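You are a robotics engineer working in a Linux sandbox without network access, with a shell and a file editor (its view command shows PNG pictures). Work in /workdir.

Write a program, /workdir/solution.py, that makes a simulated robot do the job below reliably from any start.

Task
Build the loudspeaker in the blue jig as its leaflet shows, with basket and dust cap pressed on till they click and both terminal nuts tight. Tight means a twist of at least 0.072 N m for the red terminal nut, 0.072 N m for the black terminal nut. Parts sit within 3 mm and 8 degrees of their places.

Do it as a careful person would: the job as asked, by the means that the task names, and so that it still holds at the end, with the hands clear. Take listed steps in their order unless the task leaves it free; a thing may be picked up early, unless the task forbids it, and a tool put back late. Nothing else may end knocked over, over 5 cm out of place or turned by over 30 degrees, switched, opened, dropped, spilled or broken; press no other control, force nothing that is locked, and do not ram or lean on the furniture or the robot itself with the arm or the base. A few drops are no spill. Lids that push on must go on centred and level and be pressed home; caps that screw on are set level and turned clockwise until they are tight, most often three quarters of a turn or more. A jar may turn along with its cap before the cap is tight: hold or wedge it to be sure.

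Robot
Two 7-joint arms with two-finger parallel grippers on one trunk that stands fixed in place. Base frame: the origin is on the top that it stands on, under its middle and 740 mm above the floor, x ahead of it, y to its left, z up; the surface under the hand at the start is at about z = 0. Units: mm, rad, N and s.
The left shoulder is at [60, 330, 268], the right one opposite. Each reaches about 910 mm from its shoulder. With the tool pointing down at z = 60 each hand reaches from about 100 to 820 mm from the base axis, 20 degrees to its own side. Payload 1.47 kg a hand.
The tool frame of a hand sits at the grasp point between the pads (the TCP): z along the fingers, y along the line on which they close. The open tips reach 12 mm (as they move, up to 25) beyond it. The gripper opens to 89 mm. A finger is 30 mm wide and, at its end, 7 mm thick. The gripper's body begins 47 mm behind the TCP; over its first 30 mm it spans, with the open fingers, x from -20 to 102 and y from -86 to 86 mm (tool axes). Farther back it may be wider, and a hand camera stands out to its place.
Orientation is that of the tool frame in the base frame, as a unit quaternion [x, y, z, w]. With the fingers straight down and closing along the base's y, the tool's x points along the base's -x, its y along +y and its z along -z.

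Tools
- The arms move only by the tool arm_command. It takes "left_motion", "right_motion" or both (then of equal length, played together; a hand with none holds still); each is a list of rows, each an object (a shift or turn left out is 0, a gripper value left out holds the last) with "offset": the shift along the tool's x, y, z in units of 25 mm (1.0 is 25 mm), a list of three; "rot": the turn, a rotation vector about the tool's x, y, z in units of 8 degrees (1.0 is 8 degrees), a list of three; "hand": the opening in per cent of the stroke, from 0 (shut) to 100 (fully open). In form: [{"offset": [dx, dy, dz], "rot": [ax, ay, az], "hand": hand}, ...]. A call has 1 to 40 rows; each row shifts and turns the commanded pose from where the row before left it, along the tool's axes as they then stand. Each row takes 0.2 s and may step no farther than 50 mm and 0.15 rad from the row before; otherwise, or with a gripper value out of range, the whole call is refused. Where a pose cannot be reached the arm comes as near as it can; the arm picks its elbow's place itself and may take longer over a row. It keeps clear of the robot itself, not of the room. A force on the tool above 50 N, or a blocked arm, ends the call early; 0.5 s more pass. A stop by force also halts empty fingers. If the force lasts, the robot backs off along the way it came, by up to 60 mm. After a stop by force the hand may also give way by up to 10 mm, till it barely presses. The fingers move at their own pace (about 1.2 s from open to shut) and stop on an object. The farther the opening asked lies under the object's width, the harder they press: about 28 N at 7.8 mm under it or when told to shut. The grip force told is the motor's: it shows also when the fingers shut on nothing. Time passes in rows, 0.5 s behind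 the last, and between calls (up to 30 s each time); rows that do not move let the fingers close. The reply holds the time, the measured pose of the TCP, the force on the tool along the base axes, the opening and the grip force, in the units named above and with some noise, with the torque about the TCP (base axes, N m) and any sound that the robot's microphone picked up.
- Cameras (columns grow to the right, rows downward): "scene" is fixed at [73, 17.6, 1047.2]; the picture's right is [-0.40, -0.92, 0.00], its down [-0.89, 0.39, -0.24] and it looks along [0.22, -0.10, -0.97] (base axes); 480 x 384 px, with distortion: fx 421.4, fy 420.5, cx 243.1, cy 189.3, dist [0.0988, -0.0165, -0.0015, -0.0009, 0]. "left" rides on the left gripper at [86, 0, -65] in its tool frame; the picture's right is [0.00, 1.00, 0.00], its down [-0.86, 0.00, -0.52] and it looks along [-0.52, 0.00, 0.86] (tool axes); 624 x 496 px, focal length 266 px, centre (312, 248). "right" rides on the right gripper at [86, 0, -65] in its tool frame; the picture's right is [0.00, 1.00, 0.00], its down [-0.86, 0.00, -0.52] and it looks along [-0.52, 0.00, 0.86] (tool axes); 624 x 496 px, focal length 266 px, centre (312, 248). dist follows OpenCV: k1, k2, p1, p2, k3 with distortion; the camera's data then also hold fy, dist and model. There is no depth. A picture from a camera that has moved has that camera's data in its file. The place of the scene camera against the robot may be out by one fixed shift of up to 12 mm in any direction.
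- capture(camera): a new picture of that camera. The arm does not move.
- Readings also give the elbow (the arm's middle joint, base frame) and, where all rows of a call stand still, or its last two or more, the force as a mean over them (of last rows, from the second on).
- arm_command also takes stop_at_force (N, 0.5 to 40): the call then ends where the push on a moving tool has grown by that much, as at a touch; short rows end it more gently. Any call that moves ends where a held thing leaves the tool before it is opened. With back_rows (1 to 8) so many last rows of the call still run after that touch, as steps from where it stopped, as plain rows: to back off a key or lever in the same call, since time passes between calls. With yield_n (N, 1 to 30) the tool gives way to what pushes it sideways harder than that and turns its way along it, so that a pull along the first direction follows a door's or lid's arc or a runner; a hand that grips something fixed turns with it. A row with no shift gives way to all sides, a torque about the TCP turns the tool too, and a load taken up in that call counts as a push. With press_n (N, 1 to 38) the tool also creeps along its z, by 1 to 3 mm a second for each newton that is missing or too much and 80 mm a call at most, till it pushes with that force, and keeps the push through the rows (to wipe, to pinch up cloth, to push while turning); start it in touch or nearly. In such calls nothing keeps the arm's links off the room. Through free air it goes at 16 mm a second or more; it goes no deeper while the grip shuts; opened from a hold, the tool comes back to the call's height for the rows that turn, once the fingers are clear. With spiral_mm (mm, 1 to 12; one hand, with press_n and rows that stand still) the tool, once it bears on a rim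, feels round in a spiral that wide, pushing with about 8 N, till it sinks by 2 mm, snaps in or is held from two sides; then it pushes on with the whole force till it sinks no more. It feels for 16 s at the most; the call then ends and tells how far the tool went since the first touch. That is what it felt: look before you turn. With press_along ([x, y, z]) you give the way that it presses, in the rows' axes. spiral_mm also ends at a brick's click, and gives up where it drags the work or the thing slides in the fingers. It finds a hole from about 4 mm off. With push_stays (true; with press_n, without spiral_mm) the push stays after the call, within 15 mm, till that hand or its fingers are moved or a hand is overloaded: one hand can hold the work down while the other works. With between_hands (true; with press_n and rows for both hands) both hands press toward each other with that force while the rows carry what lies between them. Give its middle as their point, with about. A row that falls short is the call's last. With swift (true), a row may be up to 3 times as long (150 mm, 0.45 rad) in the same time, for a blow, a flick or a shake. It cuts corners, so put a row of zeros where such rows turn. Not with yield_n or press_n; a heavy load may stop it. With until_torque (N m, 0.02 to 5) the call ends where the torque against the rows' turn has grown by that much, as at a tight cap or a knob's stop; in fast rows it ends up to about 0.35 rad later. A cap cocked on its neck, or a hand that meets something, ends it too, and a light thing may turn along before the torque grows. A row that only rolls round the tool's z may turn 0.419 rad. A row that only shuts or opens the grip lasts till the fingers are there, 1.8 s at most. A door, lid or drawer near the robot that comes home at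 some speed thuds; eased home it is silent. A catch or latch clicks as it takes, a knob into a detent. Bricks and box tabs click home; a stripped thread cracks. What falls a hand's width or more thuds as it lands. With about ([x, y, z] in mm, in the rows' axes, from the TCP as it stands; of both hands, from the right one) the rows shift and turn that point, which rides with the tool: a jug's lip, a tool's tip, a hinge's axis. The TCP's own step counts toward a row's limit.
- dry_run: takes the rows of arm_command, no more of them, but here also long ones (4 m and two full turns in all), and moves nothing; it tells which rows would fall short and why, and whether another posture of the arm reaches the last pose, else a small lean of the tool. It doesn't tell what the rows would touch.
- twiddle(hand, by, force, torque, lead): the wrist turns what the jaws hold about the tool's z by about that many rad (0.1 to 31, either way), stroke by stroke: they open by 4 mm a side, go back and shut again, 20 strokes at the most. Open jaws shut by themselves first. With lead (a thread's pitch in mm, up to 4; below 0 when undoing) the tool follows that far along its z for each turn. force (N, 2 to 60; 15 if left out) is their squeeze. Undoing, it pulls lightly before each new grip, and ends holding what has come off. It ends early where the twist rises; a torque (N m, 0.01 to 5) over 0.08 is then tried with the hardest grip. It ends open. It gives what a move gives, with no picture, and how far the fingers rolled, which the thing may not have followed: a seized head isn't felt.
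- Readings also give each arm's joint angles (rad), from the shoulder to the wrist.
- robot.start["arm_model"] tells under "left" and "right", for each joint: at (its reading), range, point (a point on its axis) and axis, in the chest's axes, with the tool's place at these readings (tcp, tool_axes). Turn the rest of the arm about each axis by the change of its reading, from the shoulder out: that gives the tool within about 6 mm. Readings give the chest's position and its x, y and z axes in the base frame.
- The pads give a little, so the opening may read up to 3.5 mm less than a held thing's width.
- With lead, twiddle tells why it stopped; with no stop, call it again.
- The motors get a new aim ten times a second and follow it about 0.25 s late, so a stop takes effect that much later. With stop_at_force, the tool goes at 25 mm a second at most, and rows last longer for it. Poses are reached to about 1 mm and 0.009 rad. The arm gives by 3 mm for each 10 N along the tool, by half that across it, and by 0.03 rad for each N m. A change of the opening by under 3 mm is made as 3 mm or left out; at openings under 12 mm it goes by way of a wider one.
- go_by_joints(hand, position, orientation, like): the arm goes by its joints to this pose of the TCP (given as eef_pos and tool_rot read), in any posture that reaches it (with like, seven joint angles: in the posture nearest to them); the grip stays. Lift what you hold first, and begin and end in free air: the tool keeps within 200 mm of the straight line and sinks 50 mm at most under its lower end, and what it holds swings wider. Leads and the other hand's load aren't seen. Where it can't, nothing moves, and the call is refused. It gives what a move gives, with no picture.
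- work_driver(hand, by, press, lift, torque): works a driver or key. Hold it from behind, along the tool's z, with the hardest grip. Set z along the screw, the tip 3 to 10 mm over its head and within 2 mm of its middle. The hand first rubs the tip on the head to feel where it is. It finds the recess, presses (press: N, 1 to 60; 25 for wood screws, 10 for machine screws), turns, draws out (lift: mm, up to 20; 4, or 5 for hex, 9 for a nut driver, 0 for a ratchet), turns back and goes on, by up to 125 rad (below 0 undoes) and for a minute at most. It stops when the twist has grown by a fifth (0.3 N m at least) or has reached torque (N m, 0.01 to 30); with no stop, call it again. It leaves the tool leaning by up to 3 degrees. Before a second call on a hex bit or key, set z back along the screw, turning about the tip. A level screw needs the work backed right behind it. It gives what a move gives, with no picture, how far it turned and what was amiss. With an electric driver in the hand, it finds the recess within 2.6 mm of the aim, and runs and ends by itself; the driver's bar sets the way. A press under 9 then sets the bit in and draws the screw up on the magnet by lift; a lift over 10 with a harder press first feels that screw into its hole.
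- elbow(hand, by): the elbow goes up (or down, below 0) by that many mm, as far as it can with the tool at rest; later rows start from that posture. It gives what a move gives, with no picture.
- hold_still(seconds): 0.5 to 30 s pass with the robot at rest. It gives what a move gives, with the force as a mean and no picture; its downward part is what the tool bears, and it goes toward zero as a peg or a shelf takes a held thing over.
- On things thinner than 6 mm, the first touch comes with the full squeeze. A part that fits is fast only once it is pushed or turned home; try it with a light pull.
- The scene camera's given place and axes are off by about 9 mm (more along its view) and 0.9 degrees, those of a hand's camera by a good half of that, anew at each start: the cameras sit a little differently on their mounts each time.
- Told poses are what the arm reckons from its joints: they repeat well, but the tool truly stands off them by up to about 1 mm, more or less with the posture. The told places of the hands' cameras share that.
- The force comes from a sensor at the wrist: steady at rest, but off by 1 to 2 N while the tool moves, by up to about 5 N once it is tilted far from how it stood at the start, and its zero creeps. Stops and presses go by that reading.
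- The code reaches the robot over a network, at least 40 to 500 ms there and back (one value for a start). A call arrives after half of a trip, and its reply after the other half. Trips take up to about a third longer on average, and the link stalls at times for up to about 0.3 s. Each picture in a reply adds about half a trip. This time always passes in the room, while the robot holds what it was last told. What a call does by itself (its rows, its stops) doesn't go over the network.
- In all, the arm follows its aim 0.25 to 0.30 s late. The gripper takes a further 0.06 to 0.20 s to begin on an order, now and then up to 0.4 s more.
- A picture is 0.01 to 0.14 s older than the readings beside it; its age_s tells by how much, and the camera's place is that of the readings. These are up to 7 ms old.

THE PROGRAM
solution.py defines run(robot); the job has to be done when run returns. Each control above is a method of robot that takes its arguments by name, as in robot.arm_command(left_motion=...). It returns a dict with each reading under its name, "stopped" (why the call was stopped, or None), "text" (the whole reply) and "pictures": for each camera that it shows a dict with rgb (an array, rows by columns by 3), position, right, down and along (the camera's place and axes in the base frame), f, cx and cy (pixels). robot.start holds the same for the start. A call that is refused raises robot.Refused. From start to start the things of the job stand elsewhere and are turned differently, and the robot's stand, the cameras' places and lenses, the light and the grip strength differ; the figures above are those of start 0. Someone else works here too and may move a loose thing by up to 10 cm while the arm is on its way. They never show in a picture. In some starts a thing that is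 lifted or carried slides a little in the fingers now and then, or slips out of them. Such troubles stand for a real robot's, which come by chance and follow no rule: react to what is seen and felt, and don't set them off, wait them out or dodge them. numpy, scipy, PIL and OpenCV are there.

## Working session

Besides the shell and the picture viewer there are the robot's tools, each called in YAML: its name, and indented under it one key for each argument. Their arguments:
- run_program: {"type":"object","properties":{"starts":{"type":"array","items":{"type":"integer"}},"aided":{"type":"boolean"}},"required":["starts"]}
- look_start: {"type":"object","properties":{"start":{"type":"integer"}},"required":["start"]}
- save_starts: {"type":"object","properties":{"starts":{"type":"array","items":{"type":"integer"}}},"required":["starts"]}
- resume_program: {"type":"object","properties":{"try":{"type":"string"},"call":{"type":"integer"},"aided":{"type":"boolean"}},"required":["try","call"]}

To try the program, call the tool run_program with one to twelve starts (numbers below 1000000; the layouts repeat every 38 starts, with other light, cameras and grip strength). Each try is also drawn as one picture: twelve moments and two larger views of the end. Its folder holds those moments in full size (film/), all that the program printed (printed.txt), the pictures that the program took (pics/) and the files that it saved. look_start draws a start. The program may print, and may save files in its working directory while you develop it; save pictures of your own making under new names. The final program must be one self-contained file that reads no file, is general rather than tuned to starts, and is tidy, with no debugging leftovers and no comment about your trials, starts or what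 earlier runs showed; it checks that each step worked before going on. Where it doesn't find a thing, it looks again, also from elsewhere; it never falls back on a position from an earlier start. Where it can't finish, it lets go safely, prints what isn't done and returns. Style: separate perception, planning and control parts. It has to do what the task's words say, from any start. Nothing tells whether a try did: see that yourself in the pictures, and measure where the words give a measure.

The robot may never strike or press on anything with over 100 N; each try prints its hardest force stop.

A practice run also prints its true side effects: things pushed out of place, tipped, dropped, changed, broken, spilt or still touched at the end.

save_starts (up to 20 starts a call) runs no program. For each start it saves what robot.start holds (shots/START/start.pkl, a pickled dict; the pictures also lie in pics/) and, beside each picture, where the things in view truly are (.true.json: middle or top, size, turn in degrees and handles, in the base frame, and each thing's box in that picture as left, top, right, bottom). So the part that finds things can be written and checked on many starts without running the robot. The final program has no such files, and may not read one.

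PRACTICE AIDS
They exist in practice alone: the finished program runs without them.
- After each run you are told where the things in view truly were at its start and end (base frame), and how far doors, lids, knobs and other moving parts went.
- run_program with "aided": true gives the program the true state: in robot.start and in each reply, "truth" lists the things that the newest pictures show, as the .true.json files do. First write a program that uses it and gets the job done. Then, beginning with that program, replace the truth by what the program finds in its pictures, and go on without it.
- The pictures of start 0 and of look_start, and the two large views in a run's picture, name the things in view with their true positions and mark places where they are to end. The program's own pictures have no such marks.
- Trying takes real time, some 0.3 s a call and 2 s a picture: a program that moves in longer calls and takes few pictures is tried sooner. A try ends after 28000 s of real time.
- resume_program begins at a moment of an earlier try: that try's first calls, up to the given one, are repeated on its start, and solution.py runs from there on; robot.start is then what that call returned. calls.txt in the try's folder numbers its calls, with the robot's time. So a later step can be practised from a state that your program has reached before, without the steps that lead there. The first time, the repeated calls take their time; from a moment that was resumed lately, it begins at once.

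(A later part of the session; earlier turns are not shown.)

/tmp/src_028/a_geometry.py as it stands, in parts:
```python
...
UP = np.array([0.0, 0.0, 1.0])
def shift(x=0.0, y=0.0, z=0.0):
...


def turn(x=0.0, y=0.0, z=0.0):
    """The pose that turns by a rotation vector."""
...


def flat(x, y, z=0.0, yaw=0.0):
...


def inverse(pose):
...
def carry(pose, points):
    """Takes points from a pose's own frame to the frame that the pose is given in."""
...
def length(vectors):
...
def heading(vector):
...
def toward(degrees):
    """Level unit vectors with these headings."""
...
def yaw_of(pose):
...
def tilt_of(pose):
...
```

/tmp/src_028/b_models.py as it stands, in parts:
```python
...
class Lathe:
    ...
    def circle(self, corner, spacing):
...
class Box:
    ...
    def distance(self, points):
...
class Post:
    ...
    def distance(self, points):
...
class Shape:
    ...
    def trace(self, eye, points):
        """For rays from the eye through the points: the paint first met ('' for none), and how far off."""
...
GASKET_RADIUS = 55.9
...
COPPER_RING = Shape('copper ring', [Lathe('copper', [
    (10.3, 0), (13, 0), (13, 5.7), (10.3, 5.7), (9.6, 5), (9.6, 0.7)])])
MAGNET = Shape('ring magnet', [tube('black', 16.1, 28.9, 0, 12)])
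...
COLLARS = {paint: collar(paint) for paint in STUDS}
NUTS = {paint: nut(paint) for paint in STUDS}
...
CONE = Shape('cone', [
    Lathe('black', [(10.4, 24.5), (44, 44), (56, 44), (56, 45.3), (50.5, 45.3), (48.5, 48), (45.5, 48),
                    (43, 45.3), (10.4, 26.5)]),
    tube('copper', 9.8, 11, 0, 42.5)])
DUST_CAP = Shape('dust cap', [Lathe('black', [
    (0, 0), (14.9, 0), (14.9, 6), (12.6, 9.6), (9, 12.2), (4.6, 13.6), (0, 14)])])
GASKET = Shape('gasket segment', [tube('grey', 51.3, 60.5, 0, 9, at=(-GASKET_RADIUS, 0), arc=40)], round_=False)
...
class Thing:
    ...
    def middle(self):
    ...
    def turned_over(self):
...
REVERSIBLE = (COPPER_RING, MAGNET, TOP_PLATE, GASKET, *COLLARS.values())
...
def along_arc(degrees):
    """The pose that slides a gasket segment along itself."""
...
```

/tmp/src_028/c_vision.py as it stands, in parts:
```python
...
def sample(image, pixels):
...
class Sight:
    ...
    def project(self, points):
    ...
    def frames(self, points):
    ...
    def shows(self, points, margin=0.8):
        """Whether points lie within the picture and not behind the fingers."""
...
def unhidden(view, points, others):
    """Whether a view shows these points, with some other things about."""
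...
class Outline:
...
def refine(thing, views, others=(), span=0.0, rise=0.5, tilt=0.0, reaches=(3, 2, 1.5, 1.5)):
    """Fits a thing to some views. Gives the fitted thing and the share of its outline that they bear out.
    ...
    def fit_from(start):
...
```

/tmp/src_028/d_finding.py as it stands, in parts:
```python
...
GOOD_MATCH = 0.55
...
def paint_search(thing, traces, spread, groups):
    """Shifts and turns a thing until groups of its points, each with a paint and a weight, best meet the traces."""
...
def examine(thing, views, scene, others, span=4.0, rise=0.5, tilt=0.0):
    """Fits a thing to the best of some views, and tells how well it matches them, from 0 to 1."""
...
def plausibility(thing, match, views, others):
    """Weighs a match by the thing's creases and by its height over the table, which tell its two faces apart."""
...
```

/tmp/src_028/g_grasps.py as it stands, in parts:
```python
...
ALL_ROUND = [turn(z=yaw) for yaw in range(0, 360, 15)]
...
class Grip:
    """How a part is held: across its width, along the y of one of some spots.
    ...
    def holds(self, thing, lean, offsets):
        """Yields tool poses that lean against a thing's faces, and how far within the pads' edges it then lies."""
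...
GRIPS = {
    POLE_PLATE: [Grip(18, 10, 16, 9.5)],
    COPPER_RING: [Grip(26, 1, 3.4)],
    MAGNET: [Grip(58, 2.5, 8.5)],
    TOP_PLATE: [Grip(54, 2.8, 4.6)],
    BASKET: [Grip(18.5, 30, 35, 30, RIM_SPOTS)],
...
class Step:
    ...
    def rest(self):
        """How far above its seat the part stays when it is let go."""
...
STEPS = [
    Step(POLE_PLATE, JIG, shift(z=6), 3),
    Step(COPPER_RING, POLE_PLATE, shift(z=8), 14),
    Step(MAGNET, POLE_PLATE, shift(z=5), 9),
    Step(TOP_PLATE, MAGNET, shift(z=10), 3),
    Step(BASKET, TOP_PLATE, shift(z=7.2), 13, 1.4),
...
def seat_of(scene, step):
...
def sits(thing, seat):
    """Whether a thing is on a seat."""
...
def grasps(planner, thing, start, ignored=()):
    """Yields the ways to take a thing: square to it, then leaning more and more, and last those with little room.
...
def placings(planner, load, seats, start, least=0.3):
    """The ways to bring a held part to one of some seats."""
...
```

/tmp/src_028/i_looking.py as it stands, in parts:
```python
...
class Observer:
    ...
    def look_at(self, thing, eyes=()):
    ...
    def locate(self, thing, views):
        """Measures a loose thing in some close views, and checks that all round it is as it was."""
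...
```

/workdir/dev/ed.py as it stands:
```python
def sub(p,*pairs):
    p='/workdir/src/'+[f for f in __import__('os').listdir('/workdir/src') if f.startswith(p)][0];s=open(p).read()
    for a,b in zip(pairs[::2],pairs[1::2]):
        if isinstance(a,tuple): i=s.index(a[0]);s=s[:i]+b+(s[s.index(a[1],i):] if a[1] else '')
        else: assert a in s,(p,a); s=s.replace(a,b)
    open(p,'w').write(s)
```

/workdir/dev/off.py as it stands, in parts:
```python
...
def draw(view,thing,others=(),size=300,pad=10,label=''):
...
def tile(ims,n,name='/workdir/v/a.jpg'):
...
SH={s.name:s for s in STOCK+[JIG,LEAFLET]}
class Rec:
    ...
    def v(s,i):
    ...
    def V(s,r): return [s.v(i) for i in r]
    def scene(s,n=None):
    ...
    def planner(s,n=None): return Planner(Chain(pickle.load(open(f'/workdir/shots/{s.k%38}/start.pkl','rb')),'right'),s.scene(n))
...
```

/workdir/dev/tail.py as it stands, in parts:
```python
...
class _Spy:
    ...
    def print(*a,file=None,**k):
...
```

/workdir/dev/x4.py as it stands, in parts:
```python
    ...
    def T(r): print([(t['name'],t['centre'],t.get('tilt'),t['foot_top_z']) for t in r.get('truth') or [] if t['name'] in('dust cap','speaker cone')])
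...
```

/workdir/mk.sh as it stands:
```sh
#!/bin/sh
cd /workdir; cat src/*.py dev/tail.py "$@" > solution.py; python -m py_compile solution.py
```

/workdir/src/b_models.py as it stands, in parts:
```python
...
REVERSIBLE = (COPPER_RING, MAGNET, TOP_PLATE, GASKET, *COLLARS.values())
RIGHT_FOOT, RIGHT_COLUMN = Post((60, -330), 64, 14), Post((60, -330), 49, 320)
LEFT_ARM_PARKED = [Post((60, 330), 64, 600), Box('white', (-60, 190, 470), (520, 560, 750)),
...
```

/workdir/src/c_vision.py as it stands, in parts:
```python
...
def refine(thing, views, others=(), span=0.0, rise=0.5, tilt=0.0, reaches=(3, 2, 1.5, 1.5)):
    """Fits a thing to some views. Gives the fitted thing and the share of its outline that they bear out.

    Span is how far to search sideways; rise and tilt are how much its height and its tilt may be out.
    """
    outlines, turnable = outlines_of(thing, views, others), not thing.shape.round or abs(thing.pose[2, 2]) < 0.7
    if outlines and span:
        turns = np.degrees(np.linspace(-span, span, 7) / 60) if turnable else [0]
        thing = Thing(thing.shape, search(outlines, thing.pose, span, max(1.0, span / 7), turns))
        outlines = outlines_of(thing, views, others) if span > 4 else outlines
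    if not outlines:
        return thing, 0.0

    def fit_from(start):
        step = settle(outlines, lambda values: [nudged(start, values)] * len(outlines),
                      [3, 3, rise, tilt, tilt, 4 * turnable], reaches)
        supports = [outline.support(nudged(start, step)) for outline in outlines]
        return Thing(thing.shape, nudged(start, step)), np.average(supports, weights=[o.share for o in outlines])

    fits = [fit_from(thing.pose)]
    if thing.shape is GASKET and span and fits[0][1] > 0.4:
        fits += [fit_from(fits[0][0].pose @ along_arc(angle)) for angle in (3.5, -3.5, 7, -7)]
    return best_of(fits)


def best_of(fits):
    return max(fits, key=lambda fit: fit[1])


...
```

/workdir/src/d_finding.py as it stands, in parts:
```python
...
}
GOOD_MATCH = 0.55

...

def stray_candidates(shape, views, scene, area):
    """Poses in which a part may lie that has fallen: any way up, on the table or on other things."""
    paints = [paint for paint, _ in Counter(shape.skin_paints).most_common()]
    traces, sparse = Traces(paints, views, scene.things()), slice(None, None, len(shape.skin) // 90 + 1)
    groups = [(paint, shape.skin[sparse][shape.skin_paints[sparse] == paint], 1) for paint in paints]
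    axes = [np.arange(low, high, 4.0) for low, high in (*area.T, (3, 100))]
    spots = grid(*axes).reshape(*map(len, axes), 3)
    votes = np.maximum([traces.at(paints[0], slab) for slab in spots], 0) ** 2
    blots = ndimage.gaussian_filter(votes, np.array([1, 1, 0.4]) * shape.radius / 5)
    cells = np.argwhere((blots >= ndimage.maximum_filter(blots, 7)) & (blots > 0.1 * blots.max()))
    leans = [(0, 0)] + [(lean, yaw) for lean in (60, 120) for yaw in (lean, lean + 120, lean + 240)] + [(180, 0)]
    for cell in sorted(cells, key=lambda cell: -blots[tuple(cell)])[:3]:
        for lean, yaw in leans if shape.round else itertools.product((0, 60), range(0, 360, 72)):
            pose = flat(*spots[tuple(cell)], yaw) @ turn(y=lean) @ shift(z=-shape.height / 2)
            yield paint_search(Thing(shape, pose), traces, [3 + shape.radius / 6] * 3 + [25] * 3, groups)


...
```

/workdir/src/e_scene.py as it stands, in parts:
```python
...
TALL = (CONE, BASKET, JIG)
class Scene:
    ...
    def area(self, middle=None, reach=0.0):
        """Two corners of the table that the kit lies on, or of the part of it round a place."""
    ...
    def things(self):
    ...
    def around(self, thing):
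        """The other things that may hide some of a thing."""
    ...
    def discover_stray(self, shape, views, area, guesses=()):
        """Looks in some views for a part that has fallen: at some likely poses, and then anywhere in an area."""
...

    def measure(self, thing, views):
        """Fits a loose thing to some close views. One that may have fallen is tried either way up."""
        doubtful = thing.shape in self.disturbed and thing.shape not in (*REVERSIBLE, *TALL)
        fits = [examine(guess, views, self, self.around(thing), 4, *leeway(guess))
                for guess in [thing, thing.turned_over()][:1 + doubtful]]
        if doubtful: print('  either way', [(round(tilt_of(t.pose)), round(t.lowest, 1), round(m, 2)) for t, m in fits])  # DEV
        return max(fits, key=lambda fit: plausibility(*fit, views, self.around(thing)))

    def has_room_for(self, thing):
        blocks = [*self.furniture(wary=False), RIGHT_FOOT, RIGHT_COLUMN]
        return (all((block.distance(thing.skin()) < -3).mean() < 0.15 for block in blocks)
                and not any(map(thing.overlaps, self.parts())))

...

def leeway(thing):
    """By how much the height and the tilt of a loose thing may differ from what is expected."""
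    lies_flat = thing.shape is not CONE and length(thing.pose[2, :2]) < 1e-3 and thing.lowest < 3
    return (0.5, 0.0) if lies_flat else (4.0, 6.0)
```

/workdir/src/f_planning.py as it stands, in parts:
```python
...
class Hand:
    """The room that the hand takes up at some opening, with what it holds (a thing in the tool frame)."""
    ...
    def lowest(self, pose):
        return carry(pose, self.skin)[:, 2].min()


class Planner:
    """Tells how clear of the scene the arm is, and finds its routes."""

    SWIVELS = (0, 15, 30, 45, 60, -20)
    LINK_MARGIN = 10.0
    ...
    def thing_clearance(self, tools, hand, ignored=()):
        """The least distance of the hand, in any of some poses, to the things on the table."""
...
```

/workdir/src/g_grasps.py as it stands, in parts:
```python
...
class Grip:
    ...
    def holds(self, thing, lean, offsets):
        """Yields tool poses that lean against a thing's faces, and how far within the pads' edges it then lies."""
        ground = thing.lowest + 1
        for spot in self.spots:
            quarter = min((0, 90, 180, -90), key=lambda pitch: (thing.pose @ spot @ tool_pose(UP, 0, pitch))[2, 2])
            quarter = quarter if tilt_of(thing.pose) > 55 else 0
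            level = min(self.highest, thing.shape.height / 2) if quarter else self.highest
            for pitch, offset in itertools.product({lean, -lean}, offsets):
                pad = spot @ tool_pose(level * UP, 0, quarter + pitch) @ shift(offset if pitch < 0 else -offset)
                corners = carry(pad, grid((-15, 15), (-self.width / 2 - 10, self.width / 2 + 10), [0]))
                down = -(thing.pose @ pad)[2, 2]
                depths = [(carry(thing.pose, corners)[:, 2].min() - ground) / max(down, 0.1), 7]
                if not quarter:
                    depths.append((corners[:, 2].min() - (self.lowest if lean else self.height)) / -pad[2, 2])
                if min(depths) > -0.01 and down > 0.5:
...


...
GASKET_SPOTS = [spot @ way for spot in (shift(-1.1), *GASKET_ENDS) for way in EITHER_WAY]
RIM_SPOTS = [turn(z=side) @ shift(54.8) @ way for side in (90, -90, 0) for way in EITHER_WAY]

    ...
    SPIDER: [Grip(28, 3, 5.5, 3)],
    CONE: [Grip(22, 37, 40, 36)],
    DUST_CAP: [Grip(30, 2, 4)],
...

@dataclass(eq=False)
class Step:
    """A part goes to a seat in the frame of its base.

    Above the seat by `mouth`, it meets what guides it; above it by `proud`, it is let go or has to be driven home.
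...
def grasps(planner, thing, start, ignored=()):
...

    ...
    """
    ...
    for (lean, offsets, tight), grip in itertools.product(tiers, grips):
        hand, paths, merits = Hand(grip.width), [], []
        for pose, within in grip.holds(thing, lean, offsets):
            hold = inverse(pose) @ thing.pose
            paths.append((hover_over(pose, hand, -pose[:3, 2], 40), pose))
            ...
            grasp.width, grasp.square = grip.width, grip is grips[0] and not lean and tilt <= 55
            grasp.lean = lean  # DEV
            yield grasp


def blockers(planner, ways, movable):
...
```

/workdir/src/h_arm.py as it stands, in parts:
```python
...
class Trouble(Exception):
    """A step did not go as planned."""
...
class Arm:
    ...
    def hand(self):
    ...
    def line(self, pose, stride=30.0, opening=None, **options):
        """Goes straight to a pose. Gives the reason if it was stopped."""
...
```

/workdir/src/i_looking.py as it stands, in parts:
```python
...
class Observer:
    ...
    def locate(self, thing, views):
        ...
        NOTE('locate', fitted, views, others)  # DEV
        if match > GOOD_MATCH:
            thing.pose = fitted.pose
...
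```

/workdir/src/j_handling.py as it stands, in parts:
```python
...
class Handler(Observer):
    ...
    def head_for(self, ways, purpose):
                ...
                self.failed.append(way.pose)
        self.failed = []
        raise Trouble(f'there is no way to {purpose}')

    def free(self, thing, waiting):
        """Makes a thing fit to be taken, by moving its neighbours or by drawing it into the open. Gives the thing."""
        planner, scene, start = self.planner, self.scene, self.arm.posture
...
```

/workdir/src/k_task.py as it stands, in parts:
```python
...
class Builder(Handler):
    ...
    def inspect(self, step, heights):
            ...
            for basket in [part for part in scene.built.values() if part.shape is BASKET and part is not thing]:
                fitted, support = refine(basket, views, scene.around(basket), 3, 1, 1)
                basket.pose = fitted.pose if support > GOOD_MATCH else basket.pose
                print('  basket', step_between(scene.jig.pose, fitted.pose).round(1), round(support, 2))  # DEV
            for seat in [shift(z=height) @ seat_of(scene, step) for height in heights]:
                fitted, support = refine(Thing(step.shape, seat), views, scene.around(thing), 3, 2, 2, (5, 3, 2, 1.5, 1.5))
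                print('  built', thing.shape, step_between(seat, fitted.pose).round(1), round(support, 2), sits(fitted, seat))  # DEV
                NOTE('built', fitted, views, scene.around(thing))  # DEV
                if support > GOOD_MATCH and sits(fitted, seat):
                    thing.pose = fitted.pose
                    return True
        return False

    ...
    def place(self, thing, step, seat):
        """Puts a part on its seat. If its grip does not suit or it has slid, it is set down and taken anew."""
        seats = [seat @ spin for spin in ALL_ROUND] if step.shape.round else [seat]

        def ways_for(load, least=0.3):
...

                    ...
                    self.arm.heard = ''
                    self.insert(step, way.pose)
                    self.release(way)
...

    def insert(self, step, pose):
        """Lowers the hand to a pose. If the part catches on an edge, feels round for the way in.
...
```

```bash
cd /workdir; cat > /tmp/b.py <<'E'
exec(open('/workdir/dev/off.py').read())
r=Rec('028_start42');sc=r.scene(281);t=[t for t in sc.loose if t.shape is COLLARS['black']][0];n=len(r.shots)
tile([draw(r.v(i),t,(),200,16,str(i)) for i in range(n-9,n) if r.v(i).frames(t.middle[None])[0]],5)
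E
python /tmp/b.py
```

```text
(no output)
```

View /workdir/v/a.jpg

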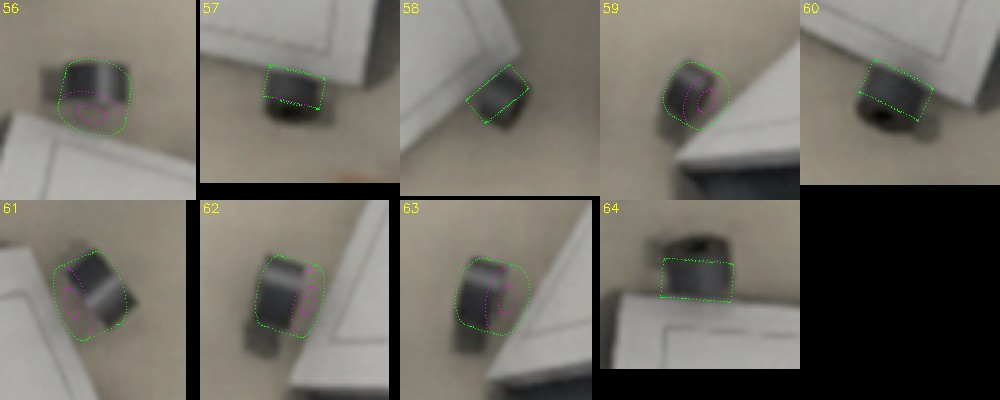

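```bash
cd /workdir; cat > /tmp/e.py <<'E'
exec(open('/workdir/dev/ed.py').read())
sub('b_','''

@dataclass(eq=False)
class Load''','''
    def on_rim(self):
        """A round thing, stood on the table like a wheel."""
        hub = flat(*self.middle[:2], self.shape.radius, heading(self.pose[:3, 2])) @ turn(y=90)
        return Thing(self.shape, hub @ shift(z=-self.shape.height / 2))


@dataclass(eq=False)
class Load''','''RIGHT_FOOT, RIGHT_COLUMN =''','''WHEELS = (COPPER_RING, MAGNET, *COLLARS.values(), *NUTS.values())
RIGHT_FOOT, RIGHT_COLUMN =''')
sub('e_',('    def measure(self','    def has_room'),'''    def measure(self, thing, views):
        """Fits a loose thing to some close views. One that may have fallen is tried in each way that it could rest."""
        guesses = resting_poses(thing)
        if thing.shape in self.disturbed and thing.shape not in (*REVERSIBLE, *TALL):
            guesses += [guess.turned_over() for guess in guesses]
        fits = [examine(guess, views, self, self.around(thing), 4, *leeway(guess)) for guess in guesses]
        if len(fits) > 1: print('  either way', *[np.round([tilt_of(t.pose), t.lowest, m], 2) for t, m in fits])  # DEV
        return max(fits, key=lambda fit: plausibility(*fit, views, self.around(thing)))

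''')
sub('d_','''            yield paint_search(Thing(shape, pose), traces, [3 + shape.radius / 6] * 3 + [25] * 3, groups)
''','''            spread = [3 + shape.radius / 6] * 3 + [25] * 3
            yield from resting_poses(paint_search(Thing(shape, pose), traces, spread, groups))
''','''def stray_candidates''','''def resting_poses(thing):
    """A thing as it seems to lie; and standing on its rim, if it may have rolled there."""
    rolled = thing.shape in WHEELS and abs(thing.pose[2, 2]) < 0.87 and thing.lowest < 5
    return [thing, thing.on_rim()][:1 + rolled]


def stray_candidates''')
sub('c_',('    fits = [fit_from(thing.pose)]','def best_of'),'''    fit = fit_from(thing.pose)
    if thing.shape is GASKET and span:
        fit = fit_from(fit[0].pose @ along_arc(arc_offset(fit[0], [outline.view for outline in outlines], others)))
    return fit


def arc_offset(gasket, views, others):
    """How far a gasket segment lies on along its arc, judged by where its tint ends. Its edges hardly tell that."""
    angles, offsets = np.arange(-60, 60.1, 0.5), np.arange(-12, 12.1, 0.5)
    track = GASKET_RADIUS * (toward(angles) - toward(0.0)) + (GASKET.height - 0.5) * UP
    points, scores = carry(gasket.pose, track), -0.05 * np.abs(offsets)
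    for view in views:
        seen, top = unhidden(view, points, others), np.abs(angles) < 40
        if (seen & top).sum() > 20:
            tints = sample(view.tints, view.project(points))
            alike = np.exp(-length((tints - np.median(tints[seen & top], 0)) / [0.07, 0.07, 0.3]) ** 2)
            beyond = GASKET.trace(carry(inverse(gasket.pose), view.eye), track)[0] == ''
            scores += np.correlate(np.pad(seen * (alike - 0.5), len(offsets) // 2), top + 0.5 * (~top & ~beyond))
    return offsets[scores.argmax()]


''')
E
python /tmp/e.py; cat > /tmp/b.py <<'E'
exec(open('/workdir/dev/off.py').read())
r=Rec('028_start42');sc=r.scene(281);t=[t for t in sc.loose if t.shape is COLLARS['black']][0];n=len(r.shots)
f,m=sc.measure(t,r.V([n-2,n-1]));print(f.middle,f.pose[:3,2],m)
sc.loose.remove(t);sc.discover_stray(t.shape,r.V(range(n-9,n-2)),sc.area(t.middle,150))
def arc(a,b): return heading(carry(inverse(a.pose)@b.pose,(0,0,0))+[GASKET_RADIUS,0,0])
for d in ('028_start78','028_start39','028_start51','028_start81','028_start80','028_start77','025_start44','025_start57'):
    r=Rec(d)
    for tag in ('locate','grip','load','built'):
        N=[n for n in r.notes if n[0]==tag and n[1]=='gasket segment'];N=N[::len(N)//9+1];out=[]
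        for _,nm,pose,vs,m,o in N:
            t=Thing(GASKET,pose);O=[Thing(SH[a],b) for a,b in o];V=r.V(vs)
            a=[refine(Thing(GASKET,pose@along_arc(x)),V,O,4,*( (.05,0) if tag in('grip','load') else (.5,0))) for x in(-5,5)]
            out.append('%.1f/%.1f(%.0f)'%(arc(t,a[0][0]),arc(t,a[1][0]),arc_offset(t,V,O)))
        print(d[-2:],tag,*out)
E
python /tmp/b.py
```

```text
  either way [65.53 -0.37  0.56] [90.55 -0.4   0.79]
[ 543.34 -326.4     7.14] [ 0.97  0.22 -0.01] 0.7902358058608059
  found black collar [ 539. -327.    8.] 88 0.78
78 locate -0.0/-0.0(0) 0.1/-0.0(0) 0.1/-0.0(0) -0.0/-0.0(0) -2.7/-2.7(-2) -2.9/-2.9(-3) -0.2/0.2(0) 0.1/0.0(0)
78 grip -9.5/-5.5(-10) 8.3/8.2(6) 9.4/14.3(12) 11.1/13.4(12) 10.9/13.5(12) 11.1/13.3(12) 9.7/11.1(12) -12.6/-7.2(-12)
78 load -7.3/-4.9(-6) -0.3/0.2(-0) 11.7/12.7(12) 11.9/13.0(12) 11.4/13.1(12) 11.2/11.3(12) -0.2/-0.2(-1) -12.5/-3.5(-4)
78 built 0.1/-0.1(0) -0.0/0.1(0) 0.1/-0.0(-0) 0.1/0.1(0)
39 locate 0.1/0.1(0) 0.0/-0.0(-0) 0.0/0.0(0) 0.0/-0.0(0) -0.1/-0.0(0) -0.0/-0.0(-0) -0.2/-0.3(0) 0.3/0.3(0) -0.4/-0.4(-0)
39 grip -11.5/-11.6(-12) 9.3/9.3(10) 8.5/11.1(11) 7.3/10.6(10) 10.7/10.9(10) 0.8/10.0(2) 0.8/17.7(2) 6.8/9.2(8) 8.7/12.2(10)
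39 load 0.3/0.2(0) 0.1/6.3(8) 0.0/7.7(7) 6.8/9.2(9) 5.0/6.8(7) 12.8/14.0(12) 12.5/10.8(12) 12.6/12.4(12) 11.2/11.2(12)
39 built 0.0/-0.0(0) -0.1/-0.1(0) 0.1/-0.0(-0)
51 locate 0.0/-0.0(0) 0.0/0.0(0) -0.0/0.0(0) -0.0/-0.0(0) -0.1/-0.1(0) 0.1/0.1(0) 0.0/0.0(0) -0.0/-0.0(0) -0.0/-0.0(0)
51 grip -8.7/-8.7(-9) -15.4/3.4(4) -15.2/-11.4(0) -15.0/3.2(-12) 11.9/20.0(12) 9.0/10.2(12) 11.2/12.7(12) 11.3/13.9(12) 3.4/3.7(3)
51 load -3.9/-0.1(-0) -11.1/-11.1(-12) -0.1/-0.1(-12) -10.5/-10.7(-12) 11.7/11.8(12) 11.6/11.6(12) 11.7/11.6(12) 12.2/11.7(12) 11.4/12.2(12)
51 built 0.1/0.0(0) 0.0/-0.0(-0) 0.0/0.0(0) 0.0/-0.0(0) 0.0/-0.0(0) 0.2/0.0(0) 0.2/0.2(0)
81 locate 0.0/0.1(0) 0.0/0.0(0) 0.1/0.1(0) 0.0/0.0(0) -0.0/0.1(0) 0.1/0.1(0) 0.1/0.1(0) 0.1/0.1(0) 0.0/0.0(0)
81 grip 7.2/11.2(12) 11.3/14.7(12) 7.8/19.2(12) 9.2/14.4(12) 10.8/16.9(12) 8.7/20.3(12) 8.3/14.7(12) 9.0/10.5(12) 9.9/13.9(12)
81 load 7.4/11.8(6) 12.0/11.9(12) 9.9/12.3(12) 9.5/11.0(12) 7.8/11.1(12) 9.3/12.8(12) 8.8/11.6(12) 11.9/11.7(12) 10.4/11.1(12)
81 built -0.0/-0.1(-0) 0.1/1.1(0) 0.0/-0.0(0)
80 locate 0.0/0.0(0) -0.1/-0.0(0) -0.0/-0.0(0) 0.0/0.0(0) -0.0/-0.1(0) -0.0/-0.0(-0)
80 grip -5.0/5.0(0) 6.6/12.6(12) 9.4/11.5(12) 5.4/13.2(12) 0.9/13.0(12) -14.1/-5.0(-12) 6.5/8.9(7)
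80 load 12.0/19.7(12) 2.9/16.2(12) 0.0/0.0(0) 0.2/0.2(0) 0.4/0.4(2) 0.0/0.0(0) -7.6/-6.9(-8) 12.3/12.3(12)
80 built 0.0/-0.0(0) 0.0/0.0(0) 0.0/-0.0(0) 0.0/-0.1(0) -0.0/-0.0(-0) 0.0/0.0(0) 0.0/0.0(0)
77 locate 0.0/-0.0(0) 0.1/-0.0(0) -0.0/-0.0(0) -0.0/-0.1(-0) 3.5/3.5(4) 0.1/0.1(0) 0.2/0.2(0)
77 grip -11.5/-4.7(-12) -0.2/-0.2(-2) -11.7/-1.3(-3) -0.7/-0.7(-3) -0.2/1.7(-0) -12.1/-10.1(-12) 1.1/1.0(2)
77 load 0.0/0.0(0) -2.1/0.1(0) 0.0/0.0(0) -0.8/3.7(0) 0.1/0.1(0) 0.2/-0.3(0) 11.4/11.6(12)
77 built
44 locate 0.0/0.0(0) 0.1/0.1(0) 0.1/0.0(0) 0.0/0.0(0)
44 grip
44 load 0.1/0.1(1) 0.4/0.3(1) 11.3/11.4(12) -14.7/-8.8(-12)
44 built 0.0/-0.0(0) -0.2/0.3(0) 0.0/-0.0(0) 0.0/0.0(-0)
57 locate 0.1/0.1(0) -0.0/-0.1(0) 3.8/3.8(4) -0.0/0.0(0) -0.0/0.2(0) 0.0/0.1(0) -0.0/-0.0(0) 0.0/0.0(0)
57 grip
57 load -14.7/-9.7(-12) -12.8/-13.0(-12) 0.0/0.0(-1) 5.4/16.3(12) 11.4/14.3(12) -16.8/10.4(9) -17.0/14.9(12)
57 built 0.0/-0.0(0) 0.0/-0.0(0) -0.0/-0.0(0) 0.1/-0.0(0) 0.1/-0.0(0) 0.0/-0.1(0) 0.0/-0.0(0)
```

```bash
cd /workdir; cat > /tmp/b.py <<'E'
exec(open('/workdir/dev/off.py').read())
ims=[]
for d in ('028_start78','028_start39','028_start51','028_start81'):
    r=Rec(d)
    for tag in ('grip','load'):
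        N=[n for n in r.notes if n[0]==tag and n[1]=='gasket segment']
        for _,nm,pose,vs,m,o in (N[1],N[-3]):
            t=Thing(GASKET,pose);v=r.v(vs[0]);im=np.zeros((250,300,3),np.uint8);x=draw(v,t,(),300,25,d[-2:]+tag)[:170];im[:x.shape[0],:x.shape[1]]=x[:,:300]
            an=np.arange(-60,60.1,.5);P=carry(pose,GASKET_RADIUS*(toward(an)-toward(0.))+8.5*UP);T=sample(v.tints,v.project(P));s=v.shows(P)
            for a,tt in zip(an[s],T[s]):
                cv2.circle(im,(int(150+a*2.4),int(235-tt[0]*200)),0,(255,180,0),-1);cv2.circle(im,(int(150+a*2.4),int(190-tt[2]*40)),0,(255,255,255),-1)
            for a in(-40,40): cv2.line(im,(int(150+a*2.4),170),(int(150+a*2.4),250),(0,0,255))
            ims.append(im)
tile(ims,4)
E
python /tmp/b.py
```

```text
(no output)
```

View /workdir/v/a.jpg

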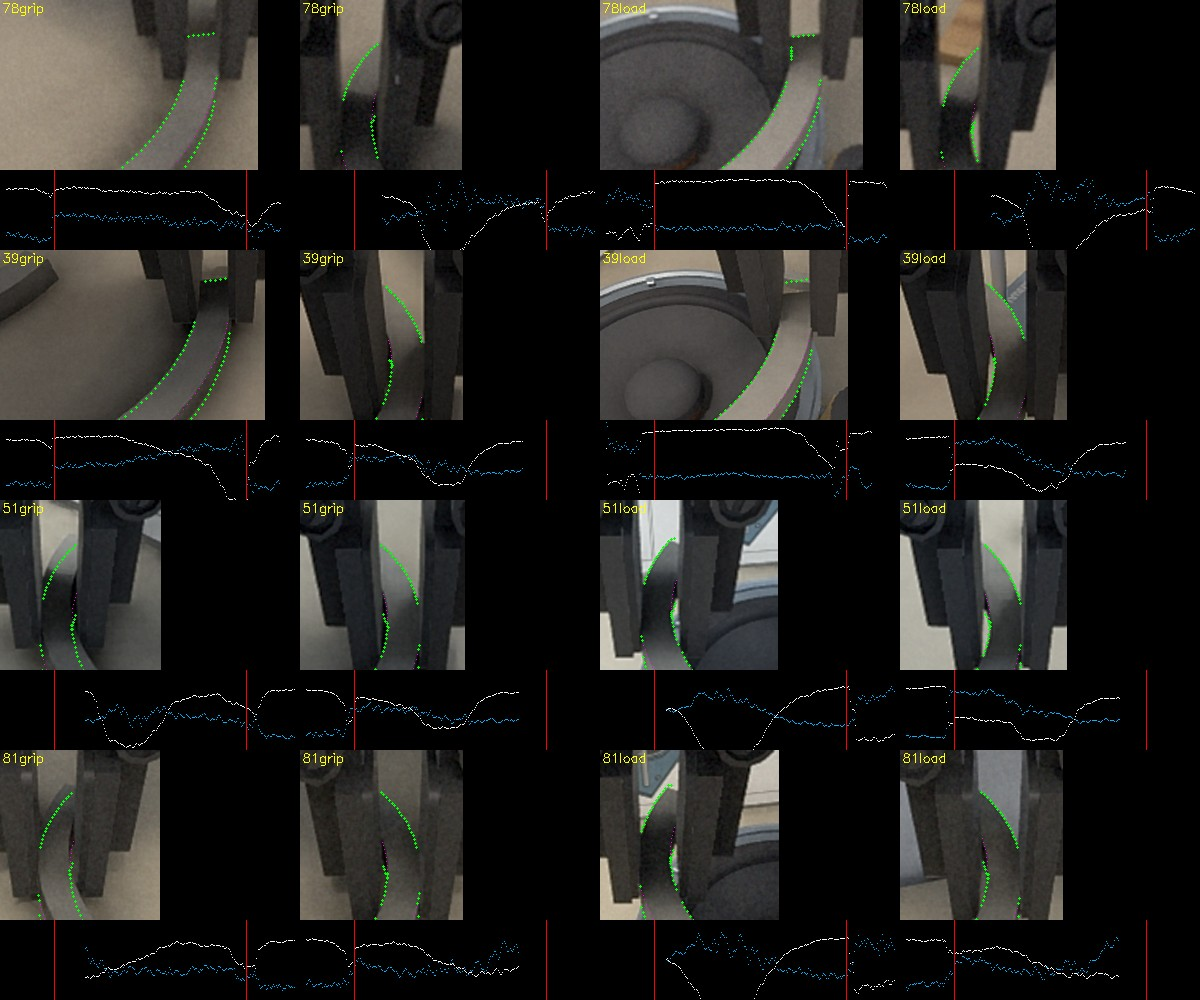

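```bash
cd /workdir; cat > /tmp/e.py <<'E'
exec(open('/workdir/dev/ed.py').read())
sub('c_',('def arc_offset','def best_of'),'''def arc_offset(gasket, views, others):
    """How far a gasket segment lies on along its arc, judged by where its tint ends. Its edges hardly tell that."""
    angles, offsets = np.arange(20, 60.1, 0.5), np.arange(-10, 10.1, 0.5)
    scores = -0.2 * np.abs(offsets)
    for view, side in itertools.product(views, (1, -1)):
        track = GASKET_RADIUS * (toward(side * angles) - toward(0.0)) + (GASKET.height - 0.5) * UP
        seen = unhidden(view, carry(gasket.pose, track), others)
        tints = sample(view.tints, view.project(carry(gasket.pose, track))) / [0.08, 0.08, 0.4]
        alike = np.exp(-length(tints - np.median(tints[(angles > 26) & (angles < 34)], 0)) ** 2)
        if seen[(angles > 26) & (angles < 48)].all() and alike[angles < 32].mean() > 0.7:
            met = GASKET.trace(carry(inverse(gasket.pose), view.eye), track)[0] != ''
            weights = np.where(angles <= 40, 1, met / 2)
            scores += np.correlate(np.pad(seen * (alike - 0.5), len(offsets) // 2), weights)[::side]
    return offsets[scores.argmax()]


''')
E
python /tmp/e.py; cat > dev/arc.py <<'E'
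exec(open('/workdir/dev/off.py').read())
def arc(a,b): return heading(carry(inverse(a.pose)@b.pose,(0,0,0))+[GASKET_RADIUS,0,0])
for d in ('028_start78','028_start39','028_start51','028_start81','028_start80','028_start77','025_start44','025_start57'):
    r=Rec(d)
    for tag in ('locate','grip','load','built'):
        N=[n for n in r.notes if n[0]==tag and n[1]=='gasket segment'];N=N[::len(N)//9+1];out=[]
        for _,nm,pose,vs,m,o in N:
            t=Thing(GASKET,pose);O=[Thing(SH[a],b) for a,b in o];V=r.V(vs)
            a=[refine(Thing(GASKET,pose@along_arc(x)),V,O,4,*( (.05,0) if tag in('grip','load') else (.5,0))) for x in(-5,0,5)]
            a=[arc(t,x[0]) for x in a]
            out.append('%.0f/%.0f/%.0f'%tuple(a) if np.ptp(a)>1 else '%.0f'%a[1])
        print(d[-2:],tag,*out)
E
python dev/arc.py | sed 's/-0/0/g'
```

```text
78 locate 0 0 0/0/1 0 -3 -3 0 0/0/5
78 grip 0/0/7 0 0/0/1 -1/2/2 -1/-1/2 0/0/3 0 -3
78 load 0 0 0 0 0 0 0 -3/-3/0
78 built 0 0 0 0
39 locate 0 0 0 0 0 0 0 0 0
39 grip -3/0/0 -1/1/4 0/0/2 -1/2/4 0/1/2 0/0/2 -1/1/4 0 -1/-1/1
39 load 0 0 0 0 0 2 0 0 0
39 built 0 -1 0
51 locate 0 0 0 0 0 0 0 0 0
51 grip 0/0/1 -3/0/0 -4/0/0 -4/0/0 0/3/6 0 0/0/2 0/0/2 0/0/4
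51 load -4/0/0 0 0 0 0 0 0 0 0
51 built 0 0/0/3 0 0 0 0 0
81 locate 0/0/2 0 0 0 0 0 0 0 0
81 grip -5/-5/0 0/0/3 0/0/3 0/0/3 -1/-1/3 0/0/8 -1/-1/3 0 0/0/3
81 load -2/0/0 0 -1/0/0 -2/0/0 -2/0/0 -2/0/0 0 0 0
81 built 0 0/0/1 0
80 locate 0 0 0 0 0 0
80 grip -5/0/5 -6/0/0 -4/0/0 0 -7/1/1 0/0/6 -1/-1/3
80 load 0/0/8 -9/0/9 0 -6/0/0 0 0 0 -1
80 built 0 0 0 0 0 0 0
77 locate 0 0 0 0 3 0 0
77 grip -7/0/6 0/0/8 0/0/5 -1/-1/5 3/3/7 0 -5/1/1
77 load 0 -2/0/0 0 -1/-1/4 0 0 0
77 built
44 locate 0 0 0 0
44 grip
44 load -5/0/0 -2/0/0 -4/-6/2 -3/0/0
44 built 0 0 0 0
57 locate 0 0 4 0 0/0/6 0 0 0
57 grip
57 load 0 0 0/0/2 2/4/4 -1 -3/-3/0 0
57 built 0 0 0 0 0 0 0
```

```bash
cd /workdir; cat > /tmp/e.py <<'E'
exec(open('/workdir/dev/ed.py').read())
sub('f_','''        return carry(pose, self.skin)[:, 2].min()
''','''        return carry(pose, self.skin)[:, 2].min()

    def cuts(self, pose, thing):
        """Whether the hand, at a pose, takes up some of the room of a thing."""
        skin = carry(inverse(pose), thing.skin())
        return min(box.distance(skin).min() for box in self.boxes) < -1
''')
sub('g_','quarter if tilt_of(thing.pose) > 55 else 0','quarter if tilt_of(thing.pose @ spot) > 55 else 0',
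'''RIM_SPOTS = [''','''COIL_SPOTS = [spot @ shift(z=24) @ turn(x=180) for spot in ALL_ROUND]
RIM_SPOTS = [''','CONE: [Grip(22, 37, 40, 36)]','CONE: [Grip(22, 37, 40, 36), Grip(22, 12, 16, 3, COIL_SPOTS)]',
'''        for pose, within in grip.holds(thing, lean, offsets):
''','''        for pose, within in [hold for hold in grip.holds(thing, lean, offsets) if not hand.cuts(hold[0], thing)]:
''','''            grasp.lean = lean  # DEV
            yield grasp''','''            grasp.lean = lean  # DEV
            if Hand(grasp.opening).cuts(grasp.pose, thing):
                grasp.opening = openings[-1]
            yield grasp''')
sub('k_',('                fitted, support = refine(basket','                print(\'  basket'),'''                fitted, support = refine(basket, views, scene.around(basket), 3, 1, 1)
                basket.pose = levelled(fitted, basket.place[2]) if support > GOOD_MATCH else basket.pose
''',
'''                fitted, support = refine(Thing(step.shape, seat), views, scene.around(thing), 3, 2, 2, (5, 3, 2, 1.5, 1.5))
''','''                guess = Thing(step.shape, seat)
                fitted, support = refine(guess, views, scene.around(thing), 3, 2, 2, (5, 3, 2, 1.5, 1.5))
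''','''                if support > GOOD_MATCH and sits(fitted, seat):
                    thing.pose = fitted.pose
''','''                if support > (FAINT_MATCH if step.shape is DUST_CAP else GOOD_MATCH) and sits(fitted, seat):
                    thing.pose = levelled(fitted, fitted.place[2] if step.shape in NUTS.values() else seat[2, 3])
''',
'''        seats = [seat @ spin for spin in ALL_ROUND] if step.shape.round else [seat]
''','''        seats = [shift(z=1.5) @ seat @ spin for spin in (ALL_ROUND if step.shape.round else ALL_ROUND[:1])]
''','self.insert(step, way.pose)','self.insert(step, shift(z=-1.5) @ way.pose)')
sub('d_','GOOD_MATCH = 0.55','GOOD_MATCH, FAINT_MATCH = 0.55, 0.35')
sub('i_','if match > GOOD_MATCH:','if match > (FAINT_MATCH if thing.shape is GASKET else GOOD_MATCH):')
sub('e_','''def leeway(''','''def levelled(thing, height):
    """The pose of a nearly upright thing, if it is known to stand level at some height."""
    return flat(*thing.middle[:2], height, yaw_of(thing.pose))


def leeway(''')
sub('j_','''        self.failed = []
        raise Trouble(f'there is no way to take the {thing.shape}')''','''        self.failed = []
        scene.loose.sort(key=lambda other: other is thing)
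        views = self.look_at(thing)
        self.locate(thing, views + self.look_at(thing, [view.eye for view in views]))
        raise Trouble(f'there is no way to take the {thing.shape}')''')
E
python /tmp/e.py; cat > /tmp/b.py <<'E'
exec(open('/workdir/dev/tight.py').read())
for d,n in (('028_start79',557),('028_start79',735),('028_start81',100),('022_start5',100),('028_start39',300)):
    r=Rec(d);pl=r.planner(n)
    for t in [t for t in pl.scene.loose if t.shape is CONE or n==100 and d[-2:]=='81']:
        t0=time.time();G=list(itertools.islice(grasps(pl,t,q),2));print(d,t.shape,t.place.round(),round(tilt_of(t.pose)),[(g.lean,g.opening,g.square,(inverse(t.pose)@g.pose@shift(z=25))[:3,3].round()) for g in G[:1]],round(time.time()-t0,1))
for d,n,k in (('028_start39',866,15),('028_start77',700,12),('028_start81',1900,15),('028_start51',1500,15)):
    r=Rec(d);pl=r.planner(n);sc=pl.scene
    for s,t in sc.built.items(): t.pose=levelled(t,seat_of(sc,s)[2,3])
    for st in STEPS[12:]:
        sc.built.pop(st,None)
        t=Thing(GASKET,shift(300,-300));print(d,[len(placings(pl,Load(GASKET,inverse(p)@t.pose,10.5),[shift(z=1.5)@seat_of(sc,st)],q)) for p,_ in GRIPS[GASKET][0].holds(t,0,[0])],end=' ')
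        sc.built[st]=Thing(GASKET,seat_of(sc,st))
    print()
E
python /tmp/b.py
```

```text
028_start79 cone [ 204. -482.   48.] 180 [(50, 35, False, array([-10.,   3.,   6.]))] 2.6
028_start81 cone [ 401. -239.    7.] 39 [(0, 35, True, array([ 0., -0., 37.]))] 0.7
028_start81 basket [359. 131.  -0.] 0 [(0, 31.5, True, array([55., -0., 30.]))] 0.1
028_start81 ring magnet [223. 132.   0.] 0 [(0, 71, True, array([-0., -0., -1.]))] 0.3
028_start81 black collar [ 256. -120.   -0.] 0 [(0, 28, True, array([-5., -0.,  2.]))] 0.6
028_start81 black nut [343. -43.  -0.] 0 [(0, 33.5, True, array([-0.,  0.,  7.]))] 0.5
028_start81 top plate [188. -20.   0.] 0 [(0, 67, True, array([-0., -0., -0.]))] 0.3
028_start81 red nut [ 334. -396.    0.] 0 [(0, 33.5, True, array([-0.,  0.,  7.]))] 0.3Traceback (most recent call last):
  File "/tmp/b.py", line 5, in <module>
    t0=time.time();G=list(itertools.islice(grasps(pl,t,q),2));print(d,t.shape,t.place.round(),round(tilt_of(t.pose)),[(g.lean,g.opening,g.square,(inverse(t.pose)@g.pose@shift(z=25))[:3,3].round()) for g in G[:1]],round(time.time()-t0,1))
                     ~~~~^^^^^^^^^^^^^^^^^^^^^^^^^^^^^^^^^^^^
  File "<string>", line 1539, in grasps
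KeyError: cone stand
```

```bash
cd /workdir; sed -i "s/n==100 and d\[-2:\]=='81'/n==100 and d[-2:]=='81' and t.shape in (POLE_PLATE,SPIDER,GASKET,DUST_CAP,COPPER_RING)/" /tmp/b.py; python /tmp/b.py | tail -n +3
```

```text
028_start81 dust cap [256. -64.   0.] 0 [(0, 43, True, array([-0., -0.,  2.]))] 0.5
028_start81 spider [ 414. -261.   -1.] 0 [(16, 41, False, array([-4.,  7.,  7.]))] 11.1
028_start81 copper ring [215.  57.  -0.] 0 [(0, 39, True, array([-0., -0.,  1.]))] 0.3
028_start81 gasket segment [463. -46.   0.] 0 [(0, 23.5, True, array([-1., -0.,  4.]))] 0.1
028_start81 gasket segment [ 209. -432.    0.] 0 [(50, 23.5, False, array([ -7., -27.,  12.]))] 1.3
028_start81 gasket segment [ 167. -167.    0.] 0 [(8, 23.5, False, array([-12.,  34.,   3.]))] 0.4
028_start81 gasket segment [ 287. -293.    0.] 0 [(0, 23.5, True, array([-1., -0.,  4.]))] 0.1
022_start5 cone [ 401. -239.    6.] 39 [(0, 35, True, array([ 0.,  0., 37.]))] 0.7
028_start39 cone [ 341. -330.   -0.] 0 [(0, 35, True, array([ 0.,  0., 37.]))] 0.5
028_start39 [0, 0, 1, 1, 0, 0] 028_start39 [1, 1, 0, 0, 0, 0] 028_start39 [1, 1, 0, 0, 1, 1] 028_start39 [1, 1, 0, 0, 0, 0] 
028_start77 [0, 0, 1, 1, 1, 1] 028_start77 [1, 1, 0, 0, 1, 1] 028_start77 [1, 1, 0, 0, 1, 1] 028_start77 [1, 1, 0, 0, 0, 0] 
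028_start81 [0, 0, 1, 1, 0, 0] 028_start81 [1, 1, 0, 0, 0, 0] 028_start81 [1, 1, 0, 0, 1, 1] 028_start81 [1, 1, 0, 0, 0, 0] 
028_start51 [0, 0, 1, 1, 1, 1] 028_start51 [1, 1, 0, 0, 0, 0] 028_start51 [1, 1, 0, 0, 1, 1] 028_start51 [1, 1, 0, 0, 0, 0] 
```

```bash
cd /workdir; cat > /tmp/b.py <<'E'
exec(open('/workdir/dev/tight.py').read())
for d in ('028_start39','028_start77','028_start81','028_start51','028_start78','028_start79','028_start80'):
    r=Rec(d);pl=r.planner();sc=pl.scene
    for s,t in sc.built.items(): t.pose=levelled(t,seat_of(sc,s)[2,3])
    for st in STEPS[12:]: sc.built.pop(st,None)
    for st in STEPS[12::3]:
        t=Thing(GASKET,shift(z=1.5)@seat_of(sc,st));o=[]
        for p,_ in list(GRIPS[GASKET][0].holds(t,0,[0]))[::2][slice(1,3) if st is STEPS[12] else slice(0,1)]:
            g=[(pl.thing_clearance([p,shift(z=10)@p],Hand(14.5),set(sc.things())-{x}),x.shape.name) for x in sc.things()];o.append([(round(float(a),1),b) for a,b in sorted(g)[:2]])
        print(d[-2:],o,end=' ')
        for s in STEPS[12:15]: sc.built[s]=Thing(GASKET,seat_of(sc,s))
    print()
E
python /tmp/b.py
```

```text
39 [[(2.3, 'basket'), (2.3, 'cone')], [(2.3, 'cone'), (2.3, 'basket')]] 39 [[(2.3, 'basket'), (2.3, 'cone')]] 
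77 [[(2.3, 'basket'), (2.3, 'cone')], [(2.3, 'basket'), (2.3, 'cone')]] 77 [[(2.3, 'basket'), (2.3, 'cone')]] 
81 [[(2.3, 'basket'), (2.3, 'cone')], [(2.3, 'cone'), (2.3, 'basket')]] 81 [[(2.3, 'basket'), (2.3, 'cone')]] 
51 [[(2.3, 'basket'), (2.3, 'cone')], [(2.3, 'basket'), (2.3, 'cone')]] 51 [[(2.3, 'basket'), (2.3, 'cone')]] 
78 [[(2.3, 'basket'), (2.3, 'cone')], [(2.3, 'basket'), (2.3, 'cone')]] 78 [[(2.3, 'basket'), (2.3, 'cone')]] 
79 [[(2.3, 'basket'), (2.3, 'cone')], [(2.3, 'basket'), (2.3, 'cone')]] 79 [[(2.3, 'basket'), (2.3, 'cone')]] 
80 [[(2.3, 'basket'), (2.3, 'cone')], [(2.3, 'basket'), (2.3, 'cone')]] 80 [[(2.3, 'basket'), (2.3, 'cone')]] 
```

```bash
cd /workdir; ./mk.sh
```

```text
(no output)
```

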